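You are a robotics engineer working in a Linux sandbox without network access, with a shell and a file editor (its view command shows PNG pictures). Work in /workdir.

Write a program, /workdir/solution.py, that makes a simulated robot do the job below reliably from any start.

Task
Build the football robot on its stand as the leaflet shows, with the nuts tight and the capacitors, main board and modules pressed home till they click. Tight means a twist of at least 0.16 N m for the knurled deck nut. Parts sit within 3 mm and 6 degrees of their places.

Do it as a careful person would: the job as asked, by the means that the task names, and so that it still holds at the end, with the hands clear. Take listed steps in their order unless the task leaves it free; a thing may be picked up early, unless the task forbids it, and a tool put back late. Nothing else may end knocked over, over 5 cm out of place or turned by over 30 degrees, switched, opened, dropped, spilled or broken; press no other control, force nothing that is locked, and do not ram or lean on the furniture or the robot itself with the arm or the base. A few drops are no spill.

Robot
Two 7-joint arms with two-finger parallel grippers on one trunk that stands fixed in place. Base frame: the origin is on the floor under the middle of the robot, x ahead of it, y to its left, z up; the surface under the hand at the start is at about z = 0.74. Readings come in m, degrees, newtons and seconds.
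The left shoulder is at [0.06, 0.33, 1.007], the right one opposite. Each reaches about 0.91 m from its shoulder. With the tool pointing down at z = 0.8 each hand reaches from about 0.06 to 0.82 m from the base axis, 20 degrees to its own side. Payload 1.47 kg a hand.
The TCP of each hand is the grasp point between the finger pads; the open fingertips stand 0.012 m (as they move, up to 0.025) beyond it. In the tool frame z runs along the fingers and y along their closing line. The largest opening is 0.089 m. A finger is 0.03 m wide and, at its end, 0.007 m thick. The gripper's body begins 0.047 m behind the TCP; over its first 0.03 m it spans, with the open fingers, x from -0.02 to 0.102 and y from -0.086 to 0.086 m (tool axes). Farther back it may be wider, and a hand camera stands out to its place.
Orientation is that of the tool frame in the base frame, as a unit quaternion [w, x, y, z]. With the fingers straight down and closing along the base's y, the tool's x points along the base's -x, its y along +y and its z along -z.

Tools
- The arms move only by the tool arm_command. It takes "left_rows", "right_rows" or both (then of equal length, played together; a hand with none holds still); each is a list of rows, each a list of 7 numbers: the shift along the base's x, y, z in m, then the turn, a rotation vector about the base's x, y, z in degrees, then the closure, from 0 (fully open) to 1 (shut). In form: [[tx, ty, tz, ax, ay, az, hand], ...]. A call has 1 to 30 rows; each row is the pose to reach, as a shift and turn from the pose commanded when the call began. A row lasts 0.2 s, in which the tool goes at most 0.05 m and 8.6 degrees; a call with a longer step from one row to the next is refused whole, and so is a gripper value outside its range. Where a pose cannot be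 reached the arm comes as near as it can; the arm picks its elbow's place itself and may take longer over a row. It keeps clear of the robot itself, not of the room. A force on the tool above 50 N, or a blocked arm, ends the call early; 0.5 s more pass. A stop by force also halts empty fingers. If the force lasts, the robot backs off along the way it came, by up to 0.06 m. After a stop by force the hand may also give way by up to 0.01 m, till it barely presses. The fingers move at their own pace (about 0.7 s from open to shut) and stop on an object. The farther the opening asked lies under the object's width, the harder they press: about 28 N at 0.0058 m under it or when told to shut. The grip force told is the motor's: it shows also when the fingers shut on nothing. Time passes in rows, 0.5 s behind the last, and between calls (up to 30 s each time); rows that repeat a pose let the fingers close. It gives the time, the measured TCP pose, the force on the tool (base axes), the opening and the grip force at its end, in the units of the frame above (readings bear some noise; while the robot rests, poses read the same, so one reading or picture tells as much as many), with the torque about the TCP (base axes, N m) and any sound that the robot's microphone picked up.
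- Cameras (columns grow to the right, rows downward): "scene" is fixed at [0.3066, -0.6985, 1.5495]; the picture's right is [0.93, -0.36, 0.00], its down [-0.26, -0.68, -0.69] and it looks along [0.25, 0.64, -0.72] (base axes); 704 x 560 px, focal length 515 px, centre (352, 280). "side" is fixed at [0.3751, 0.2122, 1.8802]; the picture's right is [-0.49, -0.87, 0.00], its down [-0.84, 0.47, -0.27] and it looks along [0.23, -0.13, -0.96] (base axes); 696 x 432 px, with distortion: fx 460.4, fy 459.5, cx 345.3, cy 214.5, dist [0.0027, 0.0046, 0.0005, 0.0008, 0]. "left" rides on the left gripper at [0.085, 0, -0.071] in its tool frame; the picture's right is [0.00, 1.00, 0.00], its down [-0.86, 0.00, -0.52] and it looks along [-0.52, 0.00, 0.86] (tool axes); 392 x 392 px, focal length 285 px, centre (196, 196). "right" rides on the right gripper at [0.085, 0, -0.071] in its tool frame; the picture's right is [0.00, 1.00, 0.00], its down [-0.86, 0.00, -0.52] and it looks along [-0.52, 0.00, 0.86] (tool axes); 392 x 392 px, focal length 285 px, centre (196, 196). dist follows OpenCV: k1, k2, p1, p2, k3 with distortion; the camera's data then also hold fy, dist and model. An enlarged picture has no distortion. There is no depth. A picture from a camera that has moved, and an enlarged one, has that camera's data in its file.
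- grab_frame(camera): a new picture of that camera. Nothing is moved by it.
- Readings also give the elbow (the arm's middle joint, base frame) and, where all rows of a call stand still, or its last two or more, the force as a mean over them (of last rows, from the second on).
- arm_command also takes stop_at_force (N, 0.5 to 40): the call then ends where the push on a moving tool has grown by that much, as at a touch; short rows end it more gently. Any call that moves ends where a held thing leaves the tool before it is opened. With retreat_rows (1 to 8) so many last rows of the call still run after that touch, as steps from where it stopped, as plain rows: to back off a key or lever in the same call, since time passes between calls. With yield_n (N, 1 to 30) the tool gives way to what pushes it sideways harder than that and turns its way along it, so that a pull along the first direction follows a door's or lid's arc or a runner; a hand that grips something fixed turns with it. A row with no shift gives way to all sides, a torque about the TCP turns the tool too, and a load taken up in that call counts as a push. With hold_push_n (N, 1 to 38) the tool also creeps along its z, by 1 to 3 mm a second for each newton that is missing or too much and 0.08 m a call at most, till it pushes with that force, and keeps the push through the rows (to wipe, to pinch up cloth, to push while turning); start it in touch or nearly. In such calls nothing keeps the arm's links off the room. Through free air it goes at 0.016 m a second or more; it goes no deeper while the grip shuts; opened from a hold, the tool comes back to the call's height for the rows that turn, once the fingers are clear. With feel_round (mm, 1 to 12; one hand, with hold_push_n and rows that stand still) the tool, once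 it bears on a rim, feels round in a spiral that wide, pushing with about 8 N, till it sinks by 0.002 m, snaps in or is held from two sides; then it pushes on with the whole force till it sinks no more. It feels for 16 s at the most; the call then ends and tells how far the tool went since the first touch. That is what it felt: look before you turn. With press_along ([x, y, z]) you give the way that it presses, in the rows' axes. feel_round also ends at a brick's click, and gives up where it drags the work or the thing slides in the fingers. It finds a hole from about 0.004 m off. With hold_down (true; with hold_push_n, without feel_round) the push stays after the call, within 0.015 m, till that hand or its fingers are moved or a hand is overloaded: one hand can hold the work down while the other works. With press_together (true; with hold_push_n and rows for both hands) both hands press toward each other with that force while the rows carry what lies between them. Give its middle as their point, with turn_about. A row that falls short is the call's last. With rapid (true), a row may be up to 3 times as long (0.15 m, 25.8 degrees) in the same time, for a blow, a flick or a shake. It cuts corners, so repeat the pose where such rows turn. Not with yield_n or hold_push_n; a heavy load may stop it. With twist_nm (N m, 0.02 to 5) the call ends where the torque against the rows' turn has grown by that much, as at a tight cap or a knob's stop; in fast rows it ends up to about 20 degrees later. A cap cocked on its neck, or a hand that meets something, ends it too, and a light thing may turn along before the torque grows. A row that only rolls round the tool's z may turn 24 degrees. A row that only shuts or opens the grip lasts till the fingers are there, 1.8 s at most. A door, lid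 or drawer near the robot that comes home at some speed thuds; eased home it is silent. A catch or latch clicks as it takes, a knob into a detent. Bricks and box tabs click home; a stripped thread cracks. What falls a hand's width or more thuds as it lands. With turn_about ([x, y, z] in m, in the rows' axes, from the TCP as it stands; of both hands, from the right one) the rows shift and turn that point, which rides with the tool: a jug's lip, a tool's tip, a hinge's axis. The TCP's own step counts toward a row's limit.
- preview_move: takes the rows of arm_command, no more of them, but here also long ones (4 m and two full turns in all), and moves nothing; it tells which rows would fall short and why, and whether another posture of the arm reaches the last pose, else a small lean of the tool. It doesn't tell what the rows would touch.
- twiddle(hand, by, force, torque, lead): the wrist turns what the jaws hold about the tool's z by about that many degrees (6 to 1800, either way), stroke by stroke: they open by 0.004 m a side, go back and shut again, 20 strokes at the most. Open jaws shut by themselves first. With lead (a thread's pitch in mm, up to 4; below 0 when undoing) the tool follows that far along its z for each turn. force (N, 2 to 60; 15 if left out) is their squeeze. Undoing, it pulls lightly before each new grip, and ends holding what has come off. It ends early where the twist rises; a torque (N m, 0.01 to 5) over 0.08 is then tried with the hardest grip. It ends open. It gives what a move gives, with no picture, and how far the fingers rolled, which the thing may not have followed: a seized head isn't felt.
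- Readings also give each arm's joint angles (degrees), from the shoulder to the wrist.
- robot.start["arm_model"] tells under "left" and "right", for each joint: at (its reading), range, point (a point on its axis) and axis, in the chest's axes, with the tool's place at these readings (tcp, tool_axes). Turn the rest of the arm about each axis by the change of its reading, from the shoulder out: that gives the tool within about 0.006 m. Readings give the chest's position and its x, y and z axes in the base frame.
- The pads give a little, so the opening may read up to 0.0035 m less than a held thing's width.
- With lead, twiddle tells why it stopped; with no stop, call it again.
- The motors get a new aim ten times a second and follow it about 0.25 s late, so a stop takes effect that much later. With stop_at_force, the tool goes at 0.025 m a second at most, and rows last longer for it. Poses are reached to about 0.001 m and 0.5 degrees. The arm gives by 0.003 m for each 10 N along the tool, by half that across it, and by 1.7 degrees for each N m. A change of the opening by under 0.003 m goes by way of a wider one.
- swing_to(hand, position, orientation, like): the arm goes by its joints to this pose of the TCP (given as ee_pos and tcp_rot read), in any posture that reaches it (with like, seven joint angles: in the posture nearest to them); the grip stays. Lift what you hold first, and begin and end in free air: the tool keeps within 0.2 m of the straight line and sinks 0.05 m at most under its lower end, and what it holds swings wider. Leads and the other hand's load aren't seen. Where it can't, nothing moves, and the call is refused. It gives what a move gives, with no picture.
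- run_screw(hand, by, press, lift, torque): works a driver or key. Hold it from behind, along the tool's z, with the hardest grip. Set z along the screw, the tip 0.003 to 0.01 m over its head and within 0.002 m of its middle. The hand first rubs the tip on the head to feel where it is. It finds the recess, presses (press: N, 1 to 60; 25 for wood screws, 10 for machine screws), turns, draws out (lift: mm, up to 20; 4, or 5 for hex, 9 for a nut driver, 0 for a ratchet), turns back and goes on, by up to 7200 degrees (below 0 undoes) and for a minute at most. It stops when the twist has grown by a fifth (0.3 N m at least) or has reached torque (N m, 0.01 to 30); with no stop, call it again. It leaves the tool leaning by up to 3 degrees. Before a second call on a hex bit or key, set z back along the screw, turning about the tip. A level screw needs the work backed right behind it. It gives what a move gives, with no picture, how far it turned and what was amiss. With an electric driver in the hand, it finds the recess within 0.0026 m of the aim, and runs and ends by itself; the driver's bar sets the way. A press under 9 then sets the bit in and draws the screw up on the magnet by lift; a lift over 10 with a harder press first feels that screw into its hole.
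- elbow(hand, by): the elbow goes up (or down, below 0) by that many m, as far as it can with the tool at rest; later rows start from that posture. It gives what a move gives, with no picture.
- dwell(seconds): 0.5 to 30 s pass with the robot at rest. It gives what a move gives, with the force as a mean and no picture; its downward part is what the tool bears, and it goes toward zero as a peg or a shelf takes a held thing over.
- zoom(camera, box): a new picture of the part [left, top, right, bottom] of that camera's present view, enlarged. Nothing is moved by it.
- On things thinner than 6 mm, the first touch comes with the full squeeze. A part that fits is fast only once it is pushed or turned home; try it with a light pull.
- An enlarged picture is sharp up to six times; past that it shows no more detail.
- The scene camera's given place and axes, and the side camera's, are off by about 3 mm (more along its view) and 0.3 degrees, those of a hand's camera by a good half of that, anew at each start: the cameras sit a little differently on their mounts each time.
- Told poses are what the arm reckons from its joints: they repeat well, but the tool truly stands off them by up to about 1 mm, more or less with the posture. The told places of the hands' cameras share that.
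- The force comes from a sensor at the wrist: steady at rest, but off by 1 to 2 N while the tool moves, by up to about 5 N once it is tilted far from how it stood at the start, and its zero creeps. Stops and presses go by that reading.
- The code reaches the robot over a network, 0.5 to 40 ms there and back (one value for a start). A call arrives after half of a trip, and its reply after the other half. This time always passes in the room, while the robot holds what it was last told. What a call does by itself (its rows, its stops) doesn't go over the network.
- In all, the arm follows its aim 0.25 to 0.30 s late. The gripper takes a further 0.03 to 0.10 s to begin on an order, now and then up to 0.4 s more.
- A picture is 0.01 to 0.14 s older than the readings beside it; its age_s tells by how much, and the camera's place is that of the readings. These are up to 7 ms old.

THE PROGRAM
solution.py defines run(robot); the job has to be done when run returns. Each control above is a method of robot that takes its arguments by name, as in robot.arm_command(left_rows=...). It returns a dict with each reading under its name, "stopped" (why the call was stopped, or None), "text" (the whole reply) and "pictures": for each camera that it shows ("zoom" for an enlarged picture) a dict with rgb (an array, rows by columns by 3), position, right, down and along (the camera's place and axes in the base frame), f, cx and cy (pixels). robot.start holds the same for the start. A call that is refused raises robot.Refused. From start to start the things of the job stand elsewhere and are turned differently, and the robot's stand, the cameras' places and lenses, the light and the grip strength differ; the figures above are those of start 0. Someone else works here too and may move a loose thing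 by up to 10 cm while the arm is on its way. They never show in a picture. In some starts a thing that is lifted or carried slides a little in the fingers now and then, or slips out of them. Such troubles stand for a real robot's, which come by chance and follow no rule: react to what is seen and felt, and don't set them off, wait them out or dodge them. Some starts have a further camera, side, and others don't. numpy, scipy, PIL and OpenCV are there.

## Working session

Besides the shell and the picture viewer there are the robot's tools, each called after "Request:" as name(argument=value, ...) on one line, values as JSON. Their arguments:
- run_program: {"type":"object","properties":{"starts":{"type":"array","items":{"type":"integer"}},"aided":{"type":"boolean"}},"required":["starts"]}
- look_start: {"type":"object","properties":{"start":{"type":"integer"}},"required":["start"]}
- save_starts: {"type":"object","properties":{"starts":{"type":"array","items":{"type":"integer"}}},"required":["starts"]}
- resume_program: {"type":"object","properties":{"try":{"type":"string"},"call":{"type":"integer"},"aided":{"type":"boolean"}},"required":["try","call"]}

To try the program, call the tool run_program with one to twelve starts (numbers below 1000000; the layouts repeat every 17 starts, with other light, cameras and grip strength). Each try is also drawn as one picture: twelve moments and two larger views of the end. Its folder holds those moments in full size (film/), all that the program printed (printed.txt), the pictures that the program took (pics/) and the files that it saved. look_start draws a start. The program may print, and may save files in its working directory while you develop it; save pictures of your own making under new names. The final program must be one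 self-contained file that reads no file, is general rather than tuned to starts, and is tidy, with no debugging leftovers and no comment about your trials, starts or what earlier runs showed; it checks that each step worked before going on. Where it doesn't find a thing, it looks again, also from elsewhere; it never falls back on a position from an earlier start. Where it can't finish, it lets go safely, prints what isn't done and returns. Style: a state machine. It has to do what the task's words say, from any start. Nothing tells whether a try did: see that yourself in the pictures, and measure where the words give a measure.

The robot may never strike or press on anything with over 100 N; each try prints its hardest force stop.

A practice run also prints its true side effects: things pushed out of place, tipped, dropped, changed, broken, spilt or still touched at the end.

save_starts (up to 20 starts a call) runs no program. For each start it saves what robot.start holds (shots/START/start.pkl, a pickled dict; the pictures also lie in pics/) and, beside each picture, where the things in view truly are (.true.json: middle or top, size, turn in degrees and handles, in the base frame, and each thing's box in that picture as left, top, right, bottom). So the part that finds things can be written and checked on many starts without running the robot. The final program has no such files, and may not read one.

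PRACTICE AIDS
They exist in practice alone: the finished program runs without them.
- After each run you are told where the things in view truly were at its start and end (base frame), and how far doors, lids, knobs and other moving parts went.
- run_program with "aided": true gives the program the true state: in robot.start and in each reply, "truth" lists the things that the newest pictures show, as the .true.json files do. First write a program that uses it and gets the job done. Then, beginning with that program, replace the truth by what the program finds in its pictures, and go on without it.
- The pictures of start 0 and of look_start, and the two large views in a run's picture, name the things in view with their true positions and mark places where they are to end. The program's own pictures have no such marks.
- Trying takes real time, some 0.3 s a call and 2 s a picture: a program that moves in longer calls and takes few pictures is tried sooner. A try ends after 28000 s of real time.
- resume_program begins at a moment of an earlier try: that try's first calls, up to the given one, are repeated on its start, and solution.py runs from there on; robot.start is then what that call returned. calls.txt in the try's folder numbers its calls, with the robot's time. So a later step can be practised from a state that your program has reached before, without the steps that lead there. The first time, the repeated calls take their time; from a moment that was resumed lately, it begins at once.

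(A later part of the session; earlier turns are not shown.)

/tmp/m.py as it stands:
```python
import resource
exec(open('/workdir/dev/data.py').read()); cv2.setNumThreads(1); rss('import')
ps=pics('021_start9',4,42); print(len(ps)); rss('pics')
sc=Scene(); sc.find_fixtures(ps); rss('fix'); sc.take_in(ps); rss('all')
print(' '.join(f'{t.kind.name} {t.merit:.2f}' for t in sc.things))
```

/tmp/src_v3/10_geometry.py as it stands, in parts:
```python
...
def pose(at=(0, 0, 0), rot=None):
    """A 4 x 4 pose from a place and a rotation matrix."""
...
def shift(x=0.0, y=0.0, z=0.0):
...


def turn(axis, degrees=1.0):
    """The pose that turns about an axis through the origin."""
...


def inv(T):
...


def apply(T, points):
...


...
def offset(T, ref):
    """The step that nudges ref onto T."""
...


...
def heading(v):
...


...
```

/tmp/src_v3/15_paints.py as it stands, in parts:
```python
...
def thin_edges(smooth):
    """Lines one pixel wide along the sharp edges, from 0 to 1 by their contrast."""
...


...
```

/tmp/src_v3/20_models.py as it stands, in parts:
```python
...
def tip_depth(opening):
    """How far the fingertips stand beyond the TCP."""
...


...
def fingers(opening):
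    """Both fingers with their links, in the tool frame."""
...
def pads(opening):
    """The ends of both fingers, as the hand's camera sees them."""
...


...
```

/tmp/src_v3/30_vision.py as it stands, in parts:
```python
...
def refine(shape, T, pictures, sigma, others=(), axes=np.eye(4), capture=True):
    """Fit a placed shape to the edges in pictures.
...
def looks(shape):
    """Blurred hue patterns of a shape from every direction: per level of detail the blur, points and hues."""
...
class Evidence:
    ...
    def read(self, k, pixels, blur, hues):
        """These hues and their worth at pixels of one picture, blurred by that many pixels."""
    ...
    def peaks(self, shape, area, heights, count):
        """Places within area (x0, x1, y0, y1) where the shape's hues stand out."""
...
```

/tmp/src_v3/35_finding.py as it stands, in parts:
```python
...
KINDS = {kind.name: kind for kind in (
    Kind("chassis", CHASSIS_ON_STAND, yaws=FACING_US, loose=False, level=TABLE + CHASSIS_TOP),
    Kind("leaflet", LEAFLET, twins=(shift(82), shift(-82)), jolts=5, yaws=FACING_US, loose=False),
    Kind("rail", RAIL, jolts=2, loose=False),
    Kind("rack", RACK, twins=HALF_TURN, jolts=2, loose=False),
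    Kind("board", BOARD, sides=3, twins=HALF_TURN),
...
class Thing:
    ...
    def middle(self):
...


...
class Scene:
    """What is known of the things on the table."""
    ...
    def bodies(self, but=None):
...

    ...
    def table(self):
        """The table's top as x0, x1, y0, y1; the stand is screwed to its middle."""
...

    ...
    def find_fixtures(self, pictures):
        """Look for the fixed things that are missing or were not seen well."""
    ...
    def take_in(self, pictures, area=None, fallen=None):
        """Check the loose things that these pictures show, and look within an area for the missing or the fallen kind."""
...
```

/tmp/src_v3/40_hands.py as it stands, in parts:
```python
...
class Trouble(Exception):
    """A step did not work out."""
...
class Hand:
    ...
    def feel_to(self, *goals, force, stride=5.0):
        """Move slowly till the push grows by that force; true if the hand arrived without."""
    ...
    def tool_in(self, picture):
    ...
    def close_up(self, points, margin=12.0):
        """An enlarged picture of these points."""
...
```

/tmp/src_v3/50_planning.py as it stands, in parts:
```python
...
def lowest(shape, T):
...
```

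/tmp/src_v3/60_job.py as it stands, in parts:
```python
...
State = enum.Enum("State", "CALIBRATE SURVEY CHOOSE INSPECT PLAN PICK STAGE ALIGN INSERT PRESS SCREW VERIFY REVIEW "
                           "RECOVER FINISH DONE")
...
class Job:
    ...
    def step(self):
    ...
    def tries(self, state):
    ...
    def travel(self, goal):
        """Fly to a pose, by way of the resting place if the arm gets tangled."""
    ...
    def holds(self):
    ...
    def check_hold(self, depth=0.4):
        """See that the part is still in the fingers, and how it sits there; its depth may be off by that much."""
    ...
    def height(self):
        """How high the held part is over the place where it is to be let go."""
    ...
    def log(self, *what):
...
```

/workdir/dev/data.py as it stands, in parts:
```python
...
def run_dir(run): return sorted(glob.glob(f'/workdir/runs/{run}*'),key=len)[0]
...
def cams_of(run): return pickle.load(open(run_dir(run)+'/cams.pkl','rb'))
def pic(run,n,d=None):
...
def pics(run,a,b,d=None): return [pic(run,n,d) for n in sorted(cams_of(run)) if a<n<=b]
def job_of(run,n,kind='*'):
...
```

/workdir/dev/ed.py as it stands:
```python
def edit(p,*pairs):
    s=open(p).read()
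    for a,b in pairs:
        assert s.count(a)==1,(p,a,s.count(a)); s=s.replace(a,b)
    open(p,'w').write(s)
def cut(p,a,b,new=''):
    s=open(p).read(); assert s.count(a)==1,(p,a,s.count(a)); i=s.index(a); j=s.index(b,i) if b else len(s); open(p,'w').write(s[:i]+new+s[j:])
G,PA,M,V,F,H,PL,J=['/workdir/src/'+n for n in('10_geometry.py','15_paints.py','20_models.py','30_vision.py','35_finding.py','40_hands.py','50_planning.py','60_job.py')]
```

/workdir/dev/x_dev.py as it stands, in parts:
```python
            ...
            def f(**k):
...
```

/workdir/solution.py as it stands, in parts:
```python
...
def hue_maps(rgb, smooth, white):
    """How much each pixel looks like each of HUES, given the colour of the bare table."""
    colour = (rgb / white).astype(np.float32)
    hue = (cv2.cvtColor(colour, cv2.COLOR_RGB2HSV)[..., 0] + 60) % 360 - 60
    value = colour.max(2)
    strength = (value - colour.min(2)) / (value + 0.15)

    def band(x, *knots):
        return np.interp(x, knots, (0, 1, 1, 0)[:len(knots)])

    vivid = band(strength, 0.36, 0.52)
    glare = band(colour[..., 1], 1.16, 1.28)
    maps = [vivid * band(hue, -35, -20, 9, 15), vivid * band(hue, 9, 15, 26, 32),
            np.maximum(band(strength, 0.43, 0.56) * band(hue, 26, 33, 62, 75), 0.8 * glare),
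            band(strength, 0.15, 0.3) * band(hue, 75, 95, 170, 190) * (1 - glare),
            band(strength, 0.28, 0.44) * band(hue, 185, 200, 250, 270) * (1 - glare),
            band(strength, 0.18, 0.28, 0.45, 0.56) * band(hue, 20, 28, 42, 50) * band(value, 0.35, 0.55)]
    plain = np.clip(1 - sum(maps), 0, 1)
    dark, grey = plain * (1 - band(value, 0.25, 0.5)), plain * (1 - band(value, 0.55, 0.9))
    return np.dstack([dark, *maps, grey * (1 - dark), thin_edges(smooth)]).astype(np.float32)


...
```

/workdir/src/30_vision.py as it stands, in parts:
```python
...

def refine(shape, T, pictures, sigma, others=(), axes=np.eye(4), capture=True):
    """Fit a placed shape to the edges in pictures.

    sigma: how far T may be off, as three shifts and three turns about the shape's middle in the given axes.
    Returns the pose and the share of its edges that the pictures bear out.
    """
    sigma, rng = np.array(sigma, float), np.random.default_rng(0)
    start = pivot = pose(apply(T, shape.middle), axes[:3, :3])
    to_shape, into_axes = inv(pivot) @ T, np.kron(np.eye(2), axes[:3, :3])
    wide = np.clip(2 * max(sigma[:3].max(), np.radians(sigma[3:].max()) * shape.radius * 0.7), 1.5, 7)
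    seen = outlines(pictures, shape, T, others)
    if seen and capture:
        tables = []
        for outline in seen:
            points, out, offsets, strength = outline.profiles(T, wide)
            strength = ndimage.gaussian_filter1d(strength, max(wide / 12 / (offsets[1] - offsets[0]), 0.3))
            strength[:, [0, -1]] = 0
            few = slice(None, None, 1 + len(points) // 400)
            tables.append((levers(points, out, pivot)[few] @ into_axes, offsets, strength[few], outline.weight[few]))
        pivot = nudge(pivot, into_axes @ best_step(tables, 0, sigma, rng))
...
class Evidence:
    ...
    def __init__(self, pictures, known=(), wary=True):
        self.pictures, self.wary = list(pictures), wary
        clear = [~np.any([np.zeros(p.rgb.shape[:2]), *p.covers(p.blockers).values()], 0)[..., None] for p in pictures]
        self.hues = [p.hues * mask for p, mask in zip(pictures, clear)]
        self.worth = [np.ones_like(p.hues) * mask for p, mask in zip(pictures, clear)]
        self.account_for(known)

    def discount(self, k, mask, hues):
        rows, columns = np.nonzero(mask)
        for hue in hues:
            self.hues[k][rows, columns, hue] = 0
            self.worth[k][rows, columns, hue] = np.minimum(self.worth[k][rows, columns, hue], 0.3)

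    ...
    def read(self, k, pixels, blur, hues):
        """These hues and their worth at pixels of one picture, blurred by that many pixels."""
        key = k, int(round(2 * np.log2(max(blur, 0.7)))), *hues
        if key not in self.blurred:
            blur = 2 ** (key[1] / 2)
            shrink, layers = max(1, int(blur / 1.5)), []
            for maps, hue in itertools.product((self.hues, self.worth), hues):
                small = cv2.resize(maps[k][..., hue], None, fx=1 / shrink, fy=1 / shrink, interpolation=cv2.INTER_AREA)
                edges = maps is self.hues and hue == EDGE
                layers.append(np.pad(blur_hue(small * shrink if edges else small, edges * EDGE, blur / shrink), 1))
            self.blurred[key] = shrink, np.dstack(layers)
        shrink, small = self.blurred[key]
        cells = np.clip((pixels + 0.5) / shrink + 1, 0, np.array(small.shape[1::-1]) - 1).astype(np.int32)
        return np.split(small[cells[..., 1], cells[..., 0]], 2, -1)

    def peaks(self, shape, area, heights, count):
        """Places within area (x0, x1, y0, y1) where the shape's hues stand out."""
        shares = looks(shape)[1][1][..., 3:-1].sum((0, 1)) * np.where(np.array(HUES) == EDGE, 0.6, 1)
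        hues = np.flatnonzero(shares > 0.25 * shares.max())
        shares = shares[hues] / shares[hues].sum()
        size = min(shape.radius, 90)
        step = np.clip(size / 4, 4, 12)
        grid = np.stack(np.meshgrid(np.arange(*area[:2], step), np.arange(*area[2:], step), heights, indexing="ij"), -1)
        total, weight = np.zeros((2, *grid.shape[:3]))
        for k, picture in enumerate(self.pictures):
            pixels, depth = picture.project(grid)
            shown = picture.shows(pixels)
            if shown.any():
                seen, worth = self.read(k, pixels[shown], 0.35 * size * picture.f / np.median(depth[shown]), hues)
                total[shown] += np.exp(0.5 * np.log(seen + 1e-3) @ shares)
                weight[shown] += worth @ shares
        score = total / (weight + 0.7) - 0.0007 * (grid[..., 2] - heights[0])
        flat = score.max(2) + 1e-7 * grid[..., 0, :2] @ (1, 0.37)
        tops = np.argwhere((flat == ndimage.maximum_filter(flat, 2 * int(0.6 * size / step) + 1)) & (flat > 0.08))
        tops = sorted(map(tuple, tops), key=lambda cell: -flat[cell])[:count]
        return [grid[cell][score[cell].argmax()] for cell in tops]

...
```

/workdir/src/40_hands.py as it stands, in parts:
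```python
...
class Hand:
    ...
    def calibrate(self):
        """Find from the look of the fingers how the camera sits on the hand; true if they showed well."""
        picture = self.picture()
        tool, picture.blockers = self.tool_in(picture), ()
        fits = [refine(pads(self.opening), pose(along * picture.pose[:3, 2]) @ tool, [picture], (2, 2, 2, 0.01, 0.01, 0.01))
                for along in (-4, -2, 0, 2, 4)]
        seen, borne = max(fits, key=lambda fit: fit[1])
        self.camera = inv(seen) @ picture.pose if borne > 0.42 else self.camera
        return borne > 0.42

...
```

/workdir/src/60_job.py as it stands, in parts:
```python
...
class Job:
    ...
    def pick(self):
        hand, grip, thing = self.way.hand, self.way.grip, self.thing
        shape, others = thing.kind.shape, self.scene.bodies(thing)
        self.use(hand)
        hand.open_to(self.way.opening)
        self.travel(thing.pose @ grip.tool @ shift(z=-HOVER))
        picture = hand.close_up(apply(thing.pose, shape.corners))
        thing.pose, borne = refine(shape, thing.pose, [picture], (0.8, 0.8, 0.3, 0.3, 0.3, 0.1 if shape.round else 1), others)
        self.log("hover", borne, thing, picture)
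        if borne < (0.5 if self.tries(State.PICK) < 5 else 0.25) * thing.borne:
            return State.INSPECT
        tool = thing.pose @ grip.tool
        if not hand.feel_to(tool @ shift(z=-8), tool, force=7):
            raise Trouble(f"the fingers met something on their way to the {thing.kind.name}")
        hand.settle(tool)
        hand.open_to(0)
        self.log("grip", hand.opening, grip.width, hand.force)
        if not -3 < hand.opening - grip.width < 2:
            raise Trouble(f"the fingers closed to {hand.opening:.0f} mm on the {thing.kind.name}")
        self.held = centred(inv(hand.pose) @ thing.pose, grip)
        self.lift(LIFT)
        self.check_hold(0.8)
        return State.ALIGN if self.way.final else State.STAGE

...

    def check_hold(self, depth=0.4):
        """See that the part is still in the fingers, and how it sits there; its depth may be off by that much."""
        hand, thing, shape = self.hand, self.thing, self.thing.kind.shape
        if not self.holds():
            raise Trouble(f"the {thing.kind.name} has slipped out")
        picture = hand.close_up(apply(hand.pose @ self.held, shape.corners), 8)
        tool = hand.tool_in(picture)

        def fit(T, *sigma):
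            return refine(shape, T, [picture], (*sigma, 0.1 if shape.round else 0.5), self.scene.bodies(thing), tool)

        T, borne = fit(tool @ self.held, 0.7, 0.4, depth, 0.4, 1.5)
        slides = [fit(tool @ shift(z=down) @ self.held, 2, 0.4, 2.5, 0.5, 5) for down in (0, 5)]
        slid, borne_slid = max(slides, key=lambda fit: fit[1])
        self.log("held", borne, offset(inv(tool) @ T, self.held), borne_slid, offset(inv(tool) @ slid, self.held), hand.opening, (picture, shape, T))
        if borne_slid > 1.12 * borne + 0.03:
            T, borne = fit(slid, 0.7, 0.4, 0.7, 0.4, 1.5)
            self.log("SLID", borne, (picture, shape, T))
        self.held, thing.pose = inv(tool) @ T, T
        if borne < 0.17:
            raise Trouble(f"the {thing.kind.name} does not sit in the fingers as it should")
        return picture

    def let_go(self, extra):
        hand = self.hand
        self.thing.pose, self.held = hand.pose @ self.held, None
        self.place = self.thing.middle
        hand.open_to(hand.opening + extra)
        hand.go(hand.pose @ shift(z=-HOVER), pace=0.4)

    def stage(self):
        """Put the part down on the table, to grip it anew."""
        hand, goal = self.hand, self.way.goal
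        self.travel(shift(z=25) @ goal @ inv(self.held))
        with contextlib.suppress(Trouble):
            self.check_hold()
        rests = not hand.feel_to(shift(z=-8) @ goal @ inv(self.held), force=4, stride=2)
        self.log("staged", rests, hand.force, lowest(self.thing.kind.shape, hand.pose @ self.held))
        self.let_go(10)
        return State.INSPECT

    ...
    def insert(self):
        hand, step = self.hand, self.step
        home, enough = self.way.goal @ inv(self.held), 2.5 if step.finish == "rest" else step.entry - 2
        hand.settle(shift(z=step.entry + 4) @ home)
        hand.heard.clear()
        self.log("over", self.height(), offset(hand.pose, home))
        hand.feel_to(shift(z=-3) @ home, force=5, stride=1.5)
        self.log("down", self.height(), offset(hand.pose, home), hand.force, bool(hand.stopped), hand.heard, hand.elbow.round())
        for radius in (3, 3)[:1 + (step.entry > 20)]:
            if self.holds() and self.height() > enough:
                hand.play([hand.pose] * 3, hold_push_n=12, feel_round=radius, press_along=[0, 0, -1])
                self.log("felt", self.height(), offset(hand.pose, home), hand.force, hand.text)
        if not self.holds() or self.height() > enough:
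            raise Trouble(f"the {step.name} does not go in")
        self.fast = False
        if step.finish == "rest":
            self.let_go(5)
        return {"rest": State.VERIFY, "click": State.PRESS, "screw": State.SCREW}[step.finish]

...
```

```bash
cd /workdir && grep -n "axes\|capture" src/*.py | grep -v "chest\|turns" && python - <<'P'
exec(open('/workdir/dev/ed.py').read())
edit(PA,('''"""How much each pixel looks like each of HUES, given the colour of the bare table."""''','''"""How much (0 to 255) each pixel looks like each of HUES, given the colour of the bare table."""'''),
('return np.dstack([dark, *maps, grey * (1 - dark), thin_edges(smooth)]).astype(np.float32)','return (255 * np.dstack([dark, *maps, grey * (1 - dark), thin_edges(smooth)])).round().astype(np.uint8)'))
edit(V,('np.ones_like(p.hues) * mask','np.full_like(p.hues, 255) * mask'),
('self.worth[k][rows, columns, hue], 0.3)','self.worth[k][rows, columns, hue], 77)'),
('''                small = cv2.resize(maps[k][..., hue], None, fx=1 / shrink, fy=1 / shrink, interpolation=cv2.INTER_AREA)
''','''                small = cv2.resize(maps[k][..., hue] / np.float32(255), None, fx=1 / shrink, fy=1 / shrink, interpolation=cv2.INTER_AREA)
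'''),
('''        """Places within area (x0, x1, y0, y1) where the shape's hues stand out."""
''','''        """Places within area (x0, x1, y0, y1) where the shape's hues stand out."""
        self.blurred = {}
'''),
('others=(), axes=np.eye(4), capture=True):','others=(), pivot=None):'),
('''as three shifts and three turns about the shape's middle in the given axes.''','''as three shifts and three turns in the pivot's frame, or else about the shape's middle.'''),
('''    start = pivot = pose(apply(T, shape.middle), axes[:3, :3])
    to_shape, into_axes = inv(pivot) @ T, np.kron(np.eye(2), axes[:3, :3])''','''    start = pivot = pose(apply(T, shape.middle)) if pivot is None else pivot
    to_shape, into_axes = inv(pivot) @ T, np.kron(np.eye(2), pivot[:3, :3])'''),
('    if seen and capture:','    if seen:'))
cut(J,'    def check_hold','    def let_go','''    def check_hold(self, depth=0.4):
        """See that the part is still in the fingers, and how it sits there; its depth may be off by that much."""
        hand, thing, shape = self.hand, self.thing, self.thing.kind.shape
        if not self.holds():
            raise Trouble(f"the {thing.kind.name} has slipped out")
        picture = hand.close_up(apply(hand.pose @ self.held, shape.corners), 10)
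        tool = hand.tool_in(picture)

        def fit(held, slope, slide, *sigma):
            """The fit from a pose that has slid so far along the pads, at that slope to the fingers."""
            pivot = tool @ shift(z=tip_depth(hand.opening) - 6) @ turn(Y, slope)
            start = pose(slide * pivot[:3, 2]) @ tool @ held
            return refine(shape, start, [picture], (*sigma, 0.1 if shape.round else 0.5), self.scene.bodies(thing), pivot)

        T, borne = fit(self.held, 0, 0, 0.7, 0.4, depth, 0.4, 1.5)
        then, now = (heading(-S[2, [2, 0]]) for S in (thing.pose @ inv(self.held), tool))
        slid, borne_slid = max((fit(self.held, slope, slide, 1 + abs(slide) / 12, 0.4, 2.5, 0.5, 5) for slide in (-4, 0, 5, 10, 15)
                                for slope in np.linspace(then, now, 1 + round(abs(now - then) / 30))), key=lambda fit: fit[1])
        self.log("held", borne, offset(inv(tool) @ T, self.held), borne_slid, offset(inv(tool) @ slid, self.held), hand.opening, (picture, shape, T))
        if borne_slid > 1.12 * borne + 0.03:
            T, borne = fit(inv(tool) @ slid, 0, 0, 0.7, 0.4, 0.7, 0.4, 1.5)
            self.log("SLID", borne, (picture, shape, T))
        self.held, thing.pose = inv(tool) @ T, T
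        if borne < 0.17:
            raise Trouble(f"the {thing.kind.name} does not sit in the fingers as it should")
        return picture

''')
edit(J,('borne < (0.5 if self.tries(State.PICK) < 5 else 0.25) * thing.borne','borne < (0.4 if self.tries(State.PICK) < 5 else 0.25) * thing.borne'),
('2.5 if step.finish == "rest"','4 if step.finish == "rest"'),
('''        rests = not hand.feel_to(shift(z=-8) @ goal @ inv(self.held), force=4, stride=2)
        self.log("staged", rests, hand.force, lowest(self.thing.kind.shape, hand.pose @ self.held))
''','''        for force in (4, 6):
            if self.holds() and self.height() > 2.5:
                hand.feel_to(shift(z=-8) @ goal @ inv(self.held), force=force, stride=2)
                self.log("staged", hand.force, self.height())
'''),
('''        self.travel(shift(z=25) @ goal @ inv(self.held))
''','''        self.travel(shift(z=28) @ goal @ inv(self.held))
'''))
edit(H,('refine(pads(self.opening), pose(along * picture.pose[:3, 2]) @ tool, [picture], (2, 2, 2, 0.01, 0.01, 0.01))','refine(pads(self.opening), pose(along * picture.pose[:3, 2]) @ tool, [picture], (2, 2, 2, 0.01, 0.01, 0.01))'))
P
python /tmp/m.py
```

```text
src/30_vision.py:157:def refine(shape, T, pictures, sigma, others=(), axes=np.eye(4), capture=True):
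src/30_vision.py:164:    start = pivot = pose(apply(T, shape.middle), axes[:3, :3])
src/30_vision.py:165:    to_shape, into_axes = inv(pivot) @ T, np.kron(np.eye(2), axes[:3, :3])
src/30_vision.py:168:    if seen and capture:
src/30_vision.py:175:            tables.append((levers(points, out, pivot)[few] @ into_axes, offsets, strength[few], outline.weight[few]))
src/30_vision.py:176:        pivot = nudge(pivot, into_axes @ best_step(tables, 0, sigma, rng))
src/30_vision.py:181:        normal, pull = np.diag(sigma ** -2), -(offset(pivot, start) @ into_axes) / sigma ** 2
src/30_vision.py:185:            lever = levers(points, out, pivot) @ into_axes
src/30_vision.py:187:        pivot = nudge(pivot, into_axes @ np.linalg.solve(normal, pull))
src/30_vision.py:359:                twins += axes @ axes[chosen[-1]] > 0.92
import 84 peak 84 cpu 0
21
pics 100 peak 100 cpu 0
fix 268 peak 324 cpu 38
all 303 peak 479 cpu 82
chassis 1.53 leaflet 1.54 rack 1.52 rail 1.47 board 1.72 dribbler 1.72 solenoid 1.55 deck 1.72 sleeve 1.85 sleeve 1.84 sleeve 1.83 gyro 1.83 radio 1.63 battery 1.56 drive 1.69 drive 1.66 drive 1.63 drive 1.58 capacitor 1.62 capacitor 1.62 nut 1.70 nut 1.62 nut 1.22
```

```bash
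cd /workdir && cat > dev/t_hold.py <<'P'
exec(open('/workdir/dev/data.py').read()); cv2.setNumThreads(1)
run=sys.argv[1]; D=run_dir(run)
picks=sorted(int(f.split('_')[-2]) for f in glob.glob(D+'/state_*_PICK.pkl')); helds=sorted(int(f.split('_')[-2]) for f in glob.glob(D+'/v_*_held.jpg'))
for a,b in zip(picks,picks[1:]+[9999]):
    job,d=job_of(run,a,'PICK'); job.held=inv(job.way.grip.tool); job.hand=h=job.way.hand; line=''
    def log(tag,*w):
        global line
        line+=f' | {w[0]:.2f}/{w[2]:.2f}' if tag=='held' else f' SLID {w[0]:.2f}'
    job.log=log
    for n in [n for n in helds if a<n<=b]:
        p=pic(run,n,d); h.pose=p.tool; h.opening=cams_of(run)[n]['opening']; h.close_up=lambda *a: p; was=job.held
        try: job.check_hold(0.8 if not line else 0.4)
        except Trouble as e: line+=' TROUBLE'
        o=offset(job.held@job.way.grip.tool,np.eye(4)); line+=f' ({o[0]:.1f} {o[2]:.1f} {o[4]:.1f})'
    print(a,job.thing.kind.name,line,flush=True)
P
python dev/t_hold.py 021_start9 > /tmp/a.txt 2>&1 & python dev/t_hold.py 016_start1 > /tmp/b.txt 2>&1; wait; cat /tmp/a.txt /tmp/b.txt
```

```text
57 solenoid  | 0.51/0.51 (-0.1 -0.4 -0.8) | 0.38/0.55 SLID 0.54 (-1.7 1.2 3.3) | 0.47/0.47 (-1.7 1.2 3.5) | 0.54/0.52 (-1.7 1.2 3.0) | 0.48/0.48 (-1.7 1.2 3.0)
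105 dribbler  | 0.80/0.80 (-0.1 0.3 0.3) | 0.68/0.68 (-0.1 0.3 0.3) | 0.60/0.61 (-0.1 0.3 0.1)
137 drive  | 0.55/0.55 (-0.8 -0.2 -0.0) | 0.58/0.59 (-0.9 -0.2 0.0)
163 drive  | 0.58/0.59 (0.3 0.1 0.3) | 0.60/0.60 (0.8 0.1 -0.3) | 0.56/0.57 (1.0 0.2 -0.6)
196 drive  | 0.13/0.53 SLID 0.53 (8.6 9.8 -0.1) | 0.56/0.58 (8.6 9.8 -0.2)
223 drive  | 0.66/0.67 (-0.0 -0.2 0.6) | 0.58/0.59 (-0.2 -0.3 0.9) | 0.55/0.56 (-0.0 -0.3 0.7)
253 drive  | 0.60/0.61 (0.3 -0.1 0.5) | 0.59/0.60 (0.3 -0.1 0.4)
275 drive  | 0.60/0.61 (0.3 0.2 -0.1) | 0.55/0.56 (0.8 0.2 -0.8) | 0.53/0.53 (0.9 0.2 -1.0)
306 drive  | 0.65/0.66 (0.4 -0.1 -1.4) | 0.64/0.66 (0.2 0.0 -1.4)
329 drive  | 0.57/0.59 (-0.1 -0.5 -0.1) | 0.60/0.62 (0.0 -0.5 -0.2) | 0.55/0.56 (0.4 -0.4 -0.8)
357 capacitor  | 0.73/0.73 (0.2 0.2 0.2) | 0.73/0.73 (0.2 0.2 0.2)
379 capacitor  | 0.77/0.78 (-0.7 -0.1 0.2) | 0.60/0.60 (-0.8 -0.0 0.4) | 0.61/0.61 (-0.9 0.0 0.4)
412 capacitor  | 0.77/0.77 (-0.2 -0.2 0.1) | 0.75/0.76 (-0.2 -0.2 0.1)
432 capacitor  | 0.77/0.77 (-0.4 -0.2 0.1) | 0.59/0.59 (-0.4 -0.2 0.1) | 0.63/0.63 (-0.4 -0.2 0.1)
463 sleeve  | 0.52/0.54 (-0.3 -0.5 -0.2) | 0.60/0.62 (-0.3 -0.6 -0.2)
486 sleeve  | 0.69/0.69 (0.3 0.2 -0.3) | 0.60/0.60 (0.2 0.2 -0.1) | 0.60/0.60 (0.2 0.1 -0.1)
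517 sleeve  | 0.63/0.65 (-0.4 -0.6 0.2) | 0.62/0.67 (-0.5 -0.6 0.3)
538 sleeve  | 0.72/0.74 (-0.1 -0.2 -0.0) | 0.73/0.73 (-0.1 -0.2 -0.0) | 0.73/0.73 (-0.0 -0.3 -0.1)
568 sleeve  | 0.60/0.62 (0.1 0.2 0.1) | 0.63/0.68 (0.2 0.2 0.1)
586 sleeve  | 0.75/0.75 (0.1 -0.0 -0.1) | 0.52/0.53 (0.0 -0.1 -0.1) | 0.57/0.59 (0.1 -0.1 -0.1)
626 deck  | 0.55/0.55 (-0.5 -0.2 -0.3)
660 deck  | 0.67/0.67 (0.2 -0.2 0.5) | 0.73/0.73 (0.2 -0.3 0.5) | 0.74/0.74 (0.2 -0.3 0.5)
690 nut  | 0.64/0.64 (0.1 -0.2 0.1) | 0.64/0.64 (0.1 -0.2 0.1) | 0.64/0.64 (0.1 -0.2 0.1)
726 nut 
753 nut  | 0.62/0.63 (0.2 -0.2 -0.4)
783 nut  | 0.63/0.63 (-0.2 -0.2 0.2) | 0.59/0.59 (-0.2 -0.2 0.2) | 0.61/0.61 (-0.2 -0.2 0.2)
821 nut  | 0.62/0.62 (0.0 -0.0 0.0) | 0.61/0.61 (0.1 -0.0 -0.1)
844 nut  | 0.50/0.51 (0.1 0.2 -0.1) | 0.61/0.61 (0.1 0.2 -0.1)
867 nut 
879 nut  | 0.65/0.65 (-0.0 -0.4 -0.2) | 0.66/0.67 (0.0 -0.4 -0.3) | 0.64/0.64 (0.0 -0.5 -0.3)
917 board  | 0.74/0.74 (1.1 -0.3 -0.3) | 0.65/0.65 (1.1 -0.4 -0.4) | 0.63/0.63 (1.1 -0.4 -0.4)
945 gyro  | 0.62/0.62 (-0.3 -0.3 0.1) | 0.65/0.66 (-0.3 -0.3 0.2) | 0.61/0.61 (-0.4 -0.3 0.3)
977 radio  | 0.55/0.67 SLID 0.69 (-0.7 -0.8 1.8) | 0.69/0.69 (-0.7 -0.8 2.0)
1001 radio  | 0.78/0.78 (-0.4 -0.1 0.1) | 0.73/0.73 (-0.5 0.0 0.2) | 0.69/0.69 (-0.6 0.1 0.3)
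1036 battery  | 0.52/0.55 (-0.3 -0.3 -1.9) | 0.52/0.52 (-0.4 -0.3 -2.6) | 0.49/0.49 (-0.5 -0.3 -3.0)
72 solenoid  | 0.48/0.49 (0.1 -0.3 -0.4) | 0.46/0.46 (0.4 -0.1 0.7) | 0.37/0.46 SLID 0.47 (1.8 0.6 0.2)
102 dribbler  | 0.75/0.76 (0.1 0.4 0.1) | 0.65/0.65 (0.1 0.4 -0.1) | 0.56/0.57 (0.1 0.4 0.1)
131 drive  | 0.57/0.57 (0.2 0.1 -0.5) | 0.55/0.58 (0.1 0.0 -0.1)
157 drive  | 0.53/0.53 (-0.1 -0.2 0.0) | 0.55/0.55 (-0.1 -0.3 0.1) | 0.54/0.54 (-0.1 -0.3 0.2)
190 drive  | 0.60/0.61 (-0.1 -0.5 -0.9) | 0.61/0.62 (-0.1 -0.5 -1.0)
214 drive  | 0.55/0.55 (-0.3 -0.5 0.2) | 0.54/0.54 (-0.4 -0.6 0.3) | 0.52/0.52 (-0.3 -0.6 0.2)
245 drive  | 0.60/0.62 (-0.5 -1.0 -0.4) | 0.58/0.58 (-0.3 -1.1 -0.6)
268 drive  | 0.62/0.63 (0.8 -0.3 -1.7) | 0.61/0.64 (0.8 -0.3 -1.8)
291 drive  | 0.53/0.58 (-0.4 -0.6 0.1) | 0.51/0.55 (-0.3 -0.6 0.0) | 0.48/0.53 (-0.2 -0.6 -0.0)
321 drive  | 0.60/0.60 (0.0 0.2 0.0)
353 drive  | 0.53/0.53 (-0.4 -0.1 0.1) | 0.56/0.58 (-0.4 -0.1 0.1)
375 drive  | 0.55/0.55 (-0.2 -0.4 0.2) | 0.54/0.55 (-0.1 -0.5 0.1) | 0.50/0.50 (-0.1 -0.5 0.2)
405 capacitor  | 0.70/0.71 (-0.0 -0.3 -0.2) | 0.56/0.57 (0.0 -0.3 -0.1) | 0.58/0.58 (0.1 -0.4 -0.2)
436 capacitor  | 0.73/0.73 (0.4 0.3 0.4) | 0.54/0.54 (0.4 0.3 0.4) | 0.57/0.57 (0.5 0.2 0.4)
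465 sleeve  | 0.60/0.61 (0.1 0.1 0.3) | 0.62/0.63 (0.1 0.1 0.3) | 0.63/0.63 (0.2 0.2 0.2)
494 sleeve  | 0.60/0.61 (0.2 0.1 -0.2) | 0.70/0.72 (0.1 0.1 -0.1) | 0.68/0.70 (0.1 0.0 -0.1)
524 sleeve  | 0.52/0.53 (0.0 -0.0 -0.0) | 0.72/0.73 (0.0 -0.0 -0.1) | 0.71/0.73 (0.0 -0.0 -0.1)
565 deck  | 0.61/0.61 (-0.2 -0.0 0.1) | 0.67/0.67 (-0.1 -0.1 0.1) | 0.68/0.68 (-0.1 -0.2 0.0)
593 nut  | 0.59/0.59 (0.0 0.1 0.1) | 0.59/0.59 (0.0 0.1 0.1) | 0.59/0.59 (0.0 0.1 0.2)
627 nut  | 0.61/0.61 (0.3 0.3 0.3) | 0.56/0.56 (0.4 0.3 0.3) | 0.55/0.56 (0.4 0.3 0.3)
664 nut  | 0.63/0.64 (-0.2 -0.4 -0.1) | 0.55/0.55 (-0.2 -0.4 -0.1) | 0.54/0.55 (-0.1 -0.5 -0.1)
697 board 
717 board  | 0.72/0.71 (1.1 -1.4 0.0) | 0.67/0.67 (1.2 -1.6 0.1) | 0.65/0.66 (1.2 -1.7 0.1)
747 gyro  | 0.72/0.72 (-0.6 -0.2 0.5) | 0.67/0.67 (-0.7 -0.2 0.7) | 0.67/0.67 (-0.8 -0.2 0.8)
778 radio  | 0.72/0.72 (-0.2 -0.0 0.1) | 0.56/0.62 (-0.2 -0.1 -0.1) | 0.63/0.64 (-0.2 -0.0 0.3)
809 battery  | 0.54/0.54 (-0.3 0.0 0.3) | 0.57/0.57 (-0.4 0.1 0.4)
832 battery  | 0.56/0.64 (-0.4 -0.2 -0.7) | 0.58/0.60 (-0.4 -0.1 -1.1)
853 battery  | 0.63/0.64 (-0.1 -0.6 0.2) | 0.55/0.56 (-0.1 -0.6 0.4) | 0.52/0.56 (-0.1 -0.7 0.4)
```

```bash
cd /workdir && python dev/mont.py 4 390 runs/021_start9/v_00{62_hover,68_held,71_SLID,74_held}.jpg runs/020_start8/v_00{61_hover,68_held,71_held,74_held}.jpg $(ls runs/016_start1/v_00[789]*_{held,hover}.jpg | sort| head -4)
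```

```text
(no output)
```

View /tmp/m.png

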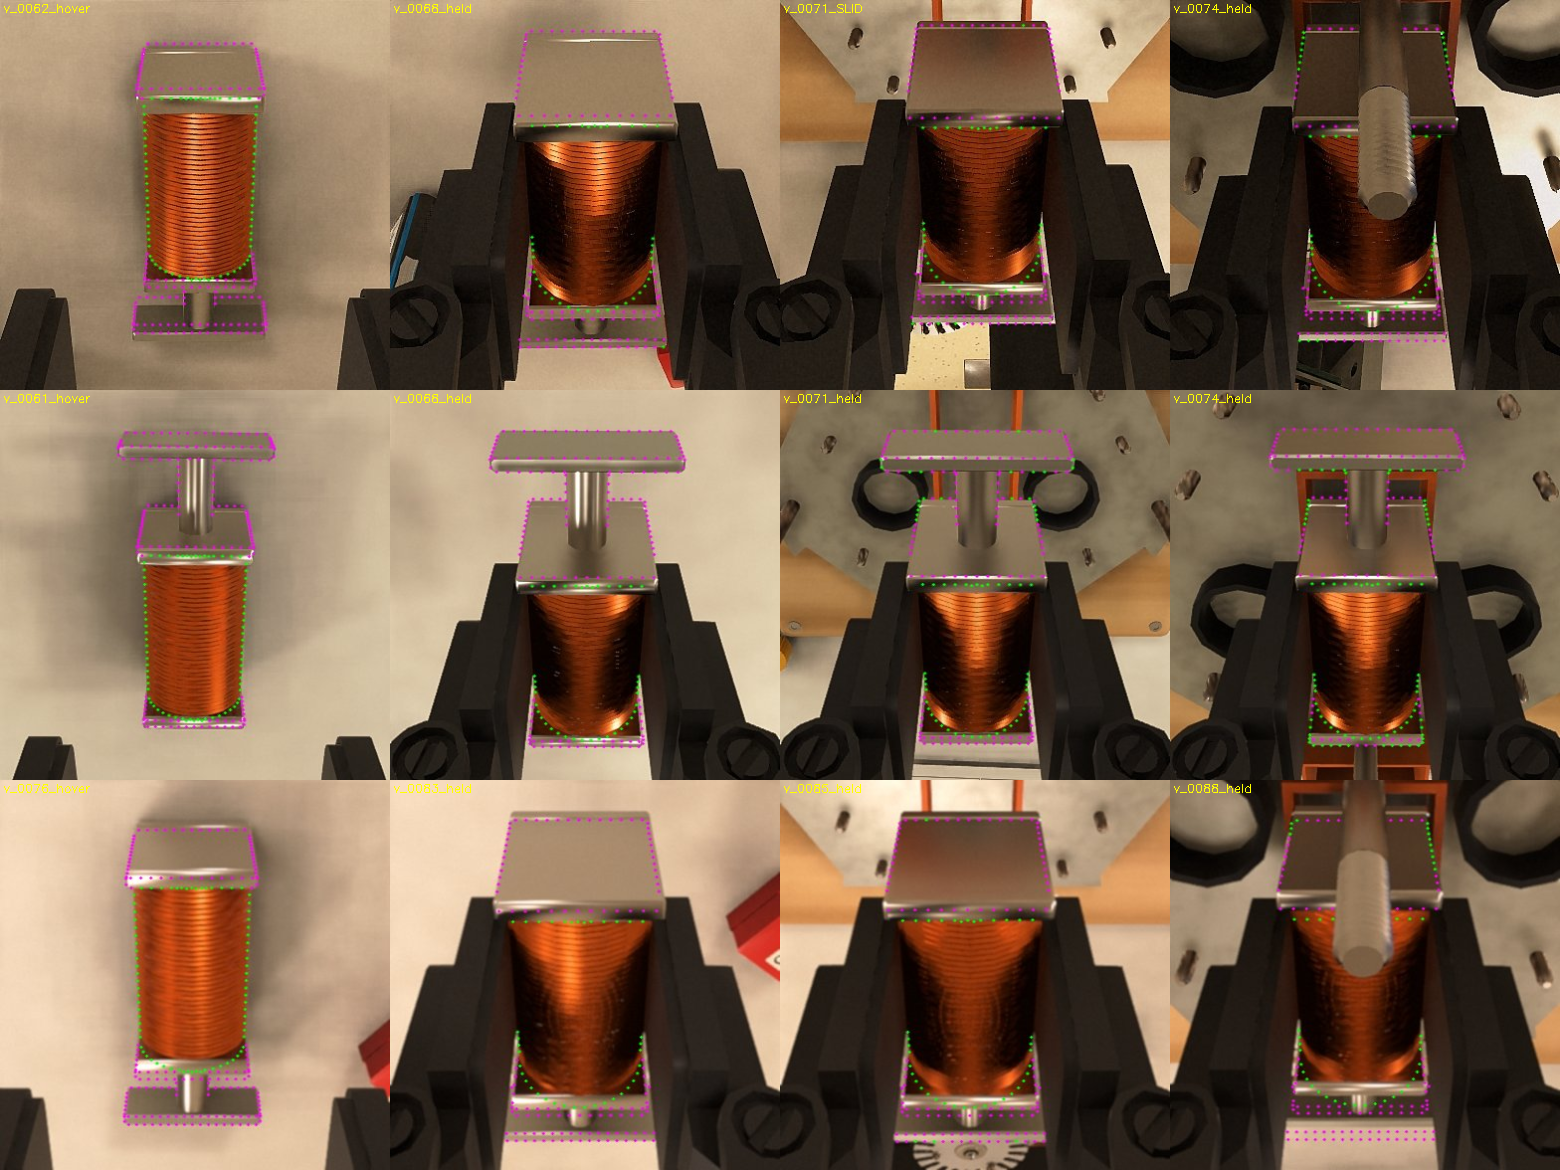

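```bash
cd /workdir && cat > /tmp/m2.py <<'P'
import tracemalloc
exec(open('/workdir/dev/data.py').read()); cv2.setNumThreads(1)
tracemalloc.start(); peaks={}
def wrap(cls,name):
    f=getattr(cls,name)
    def g(*a,**k):
        c=tracemalloc.get_traced_memory()[0]; tracemalloc.reset_peak(); r=f(*a,**k); c2,p=tracemalloc.get_traced_memory()
        peaks[name]=max(peaks.get(name,(0,0)),((p-c)>>20,c>>20)); return r
    setattr(cls,name,g)
wrap(Evidence,'rate'); wrap(Evidence,'peaks'); wrap(Shape,'cast'); wrap(Shape,'distance'); wrap(Picture,'shows_table')
ps=pics('021_start9',4,42)
sc=Scene(); sc.find_fixtures(ps); sc.take_in(ps); print(peaks); del ps; print(tracemalloc.get_traced_memory()[0]>>20)
print({k.name:sum(r.nbytes for _,r in looks(k.shape))>>20 for k in KINDS.values()})
P
python /tmp/m2.py
```

```text
{'cast': (33, 152), 'shows_table': (14, 148), 'peaks': (27, 186), 'rate': (86, 251), 'distance': (61, 144)}
62
{'chassis': 3, 'leaflet': 3, 'rail': 1, 'rack': 2, 'board': 3, 'dribbler': 3, 'solenoid': 3, 'deck': 4, 'sleeve': 2, 'gyro': 4, 'radio': 4, 'battery': 2, 'drive': 4, 'capacitor': 3, 'nut': 4}
```

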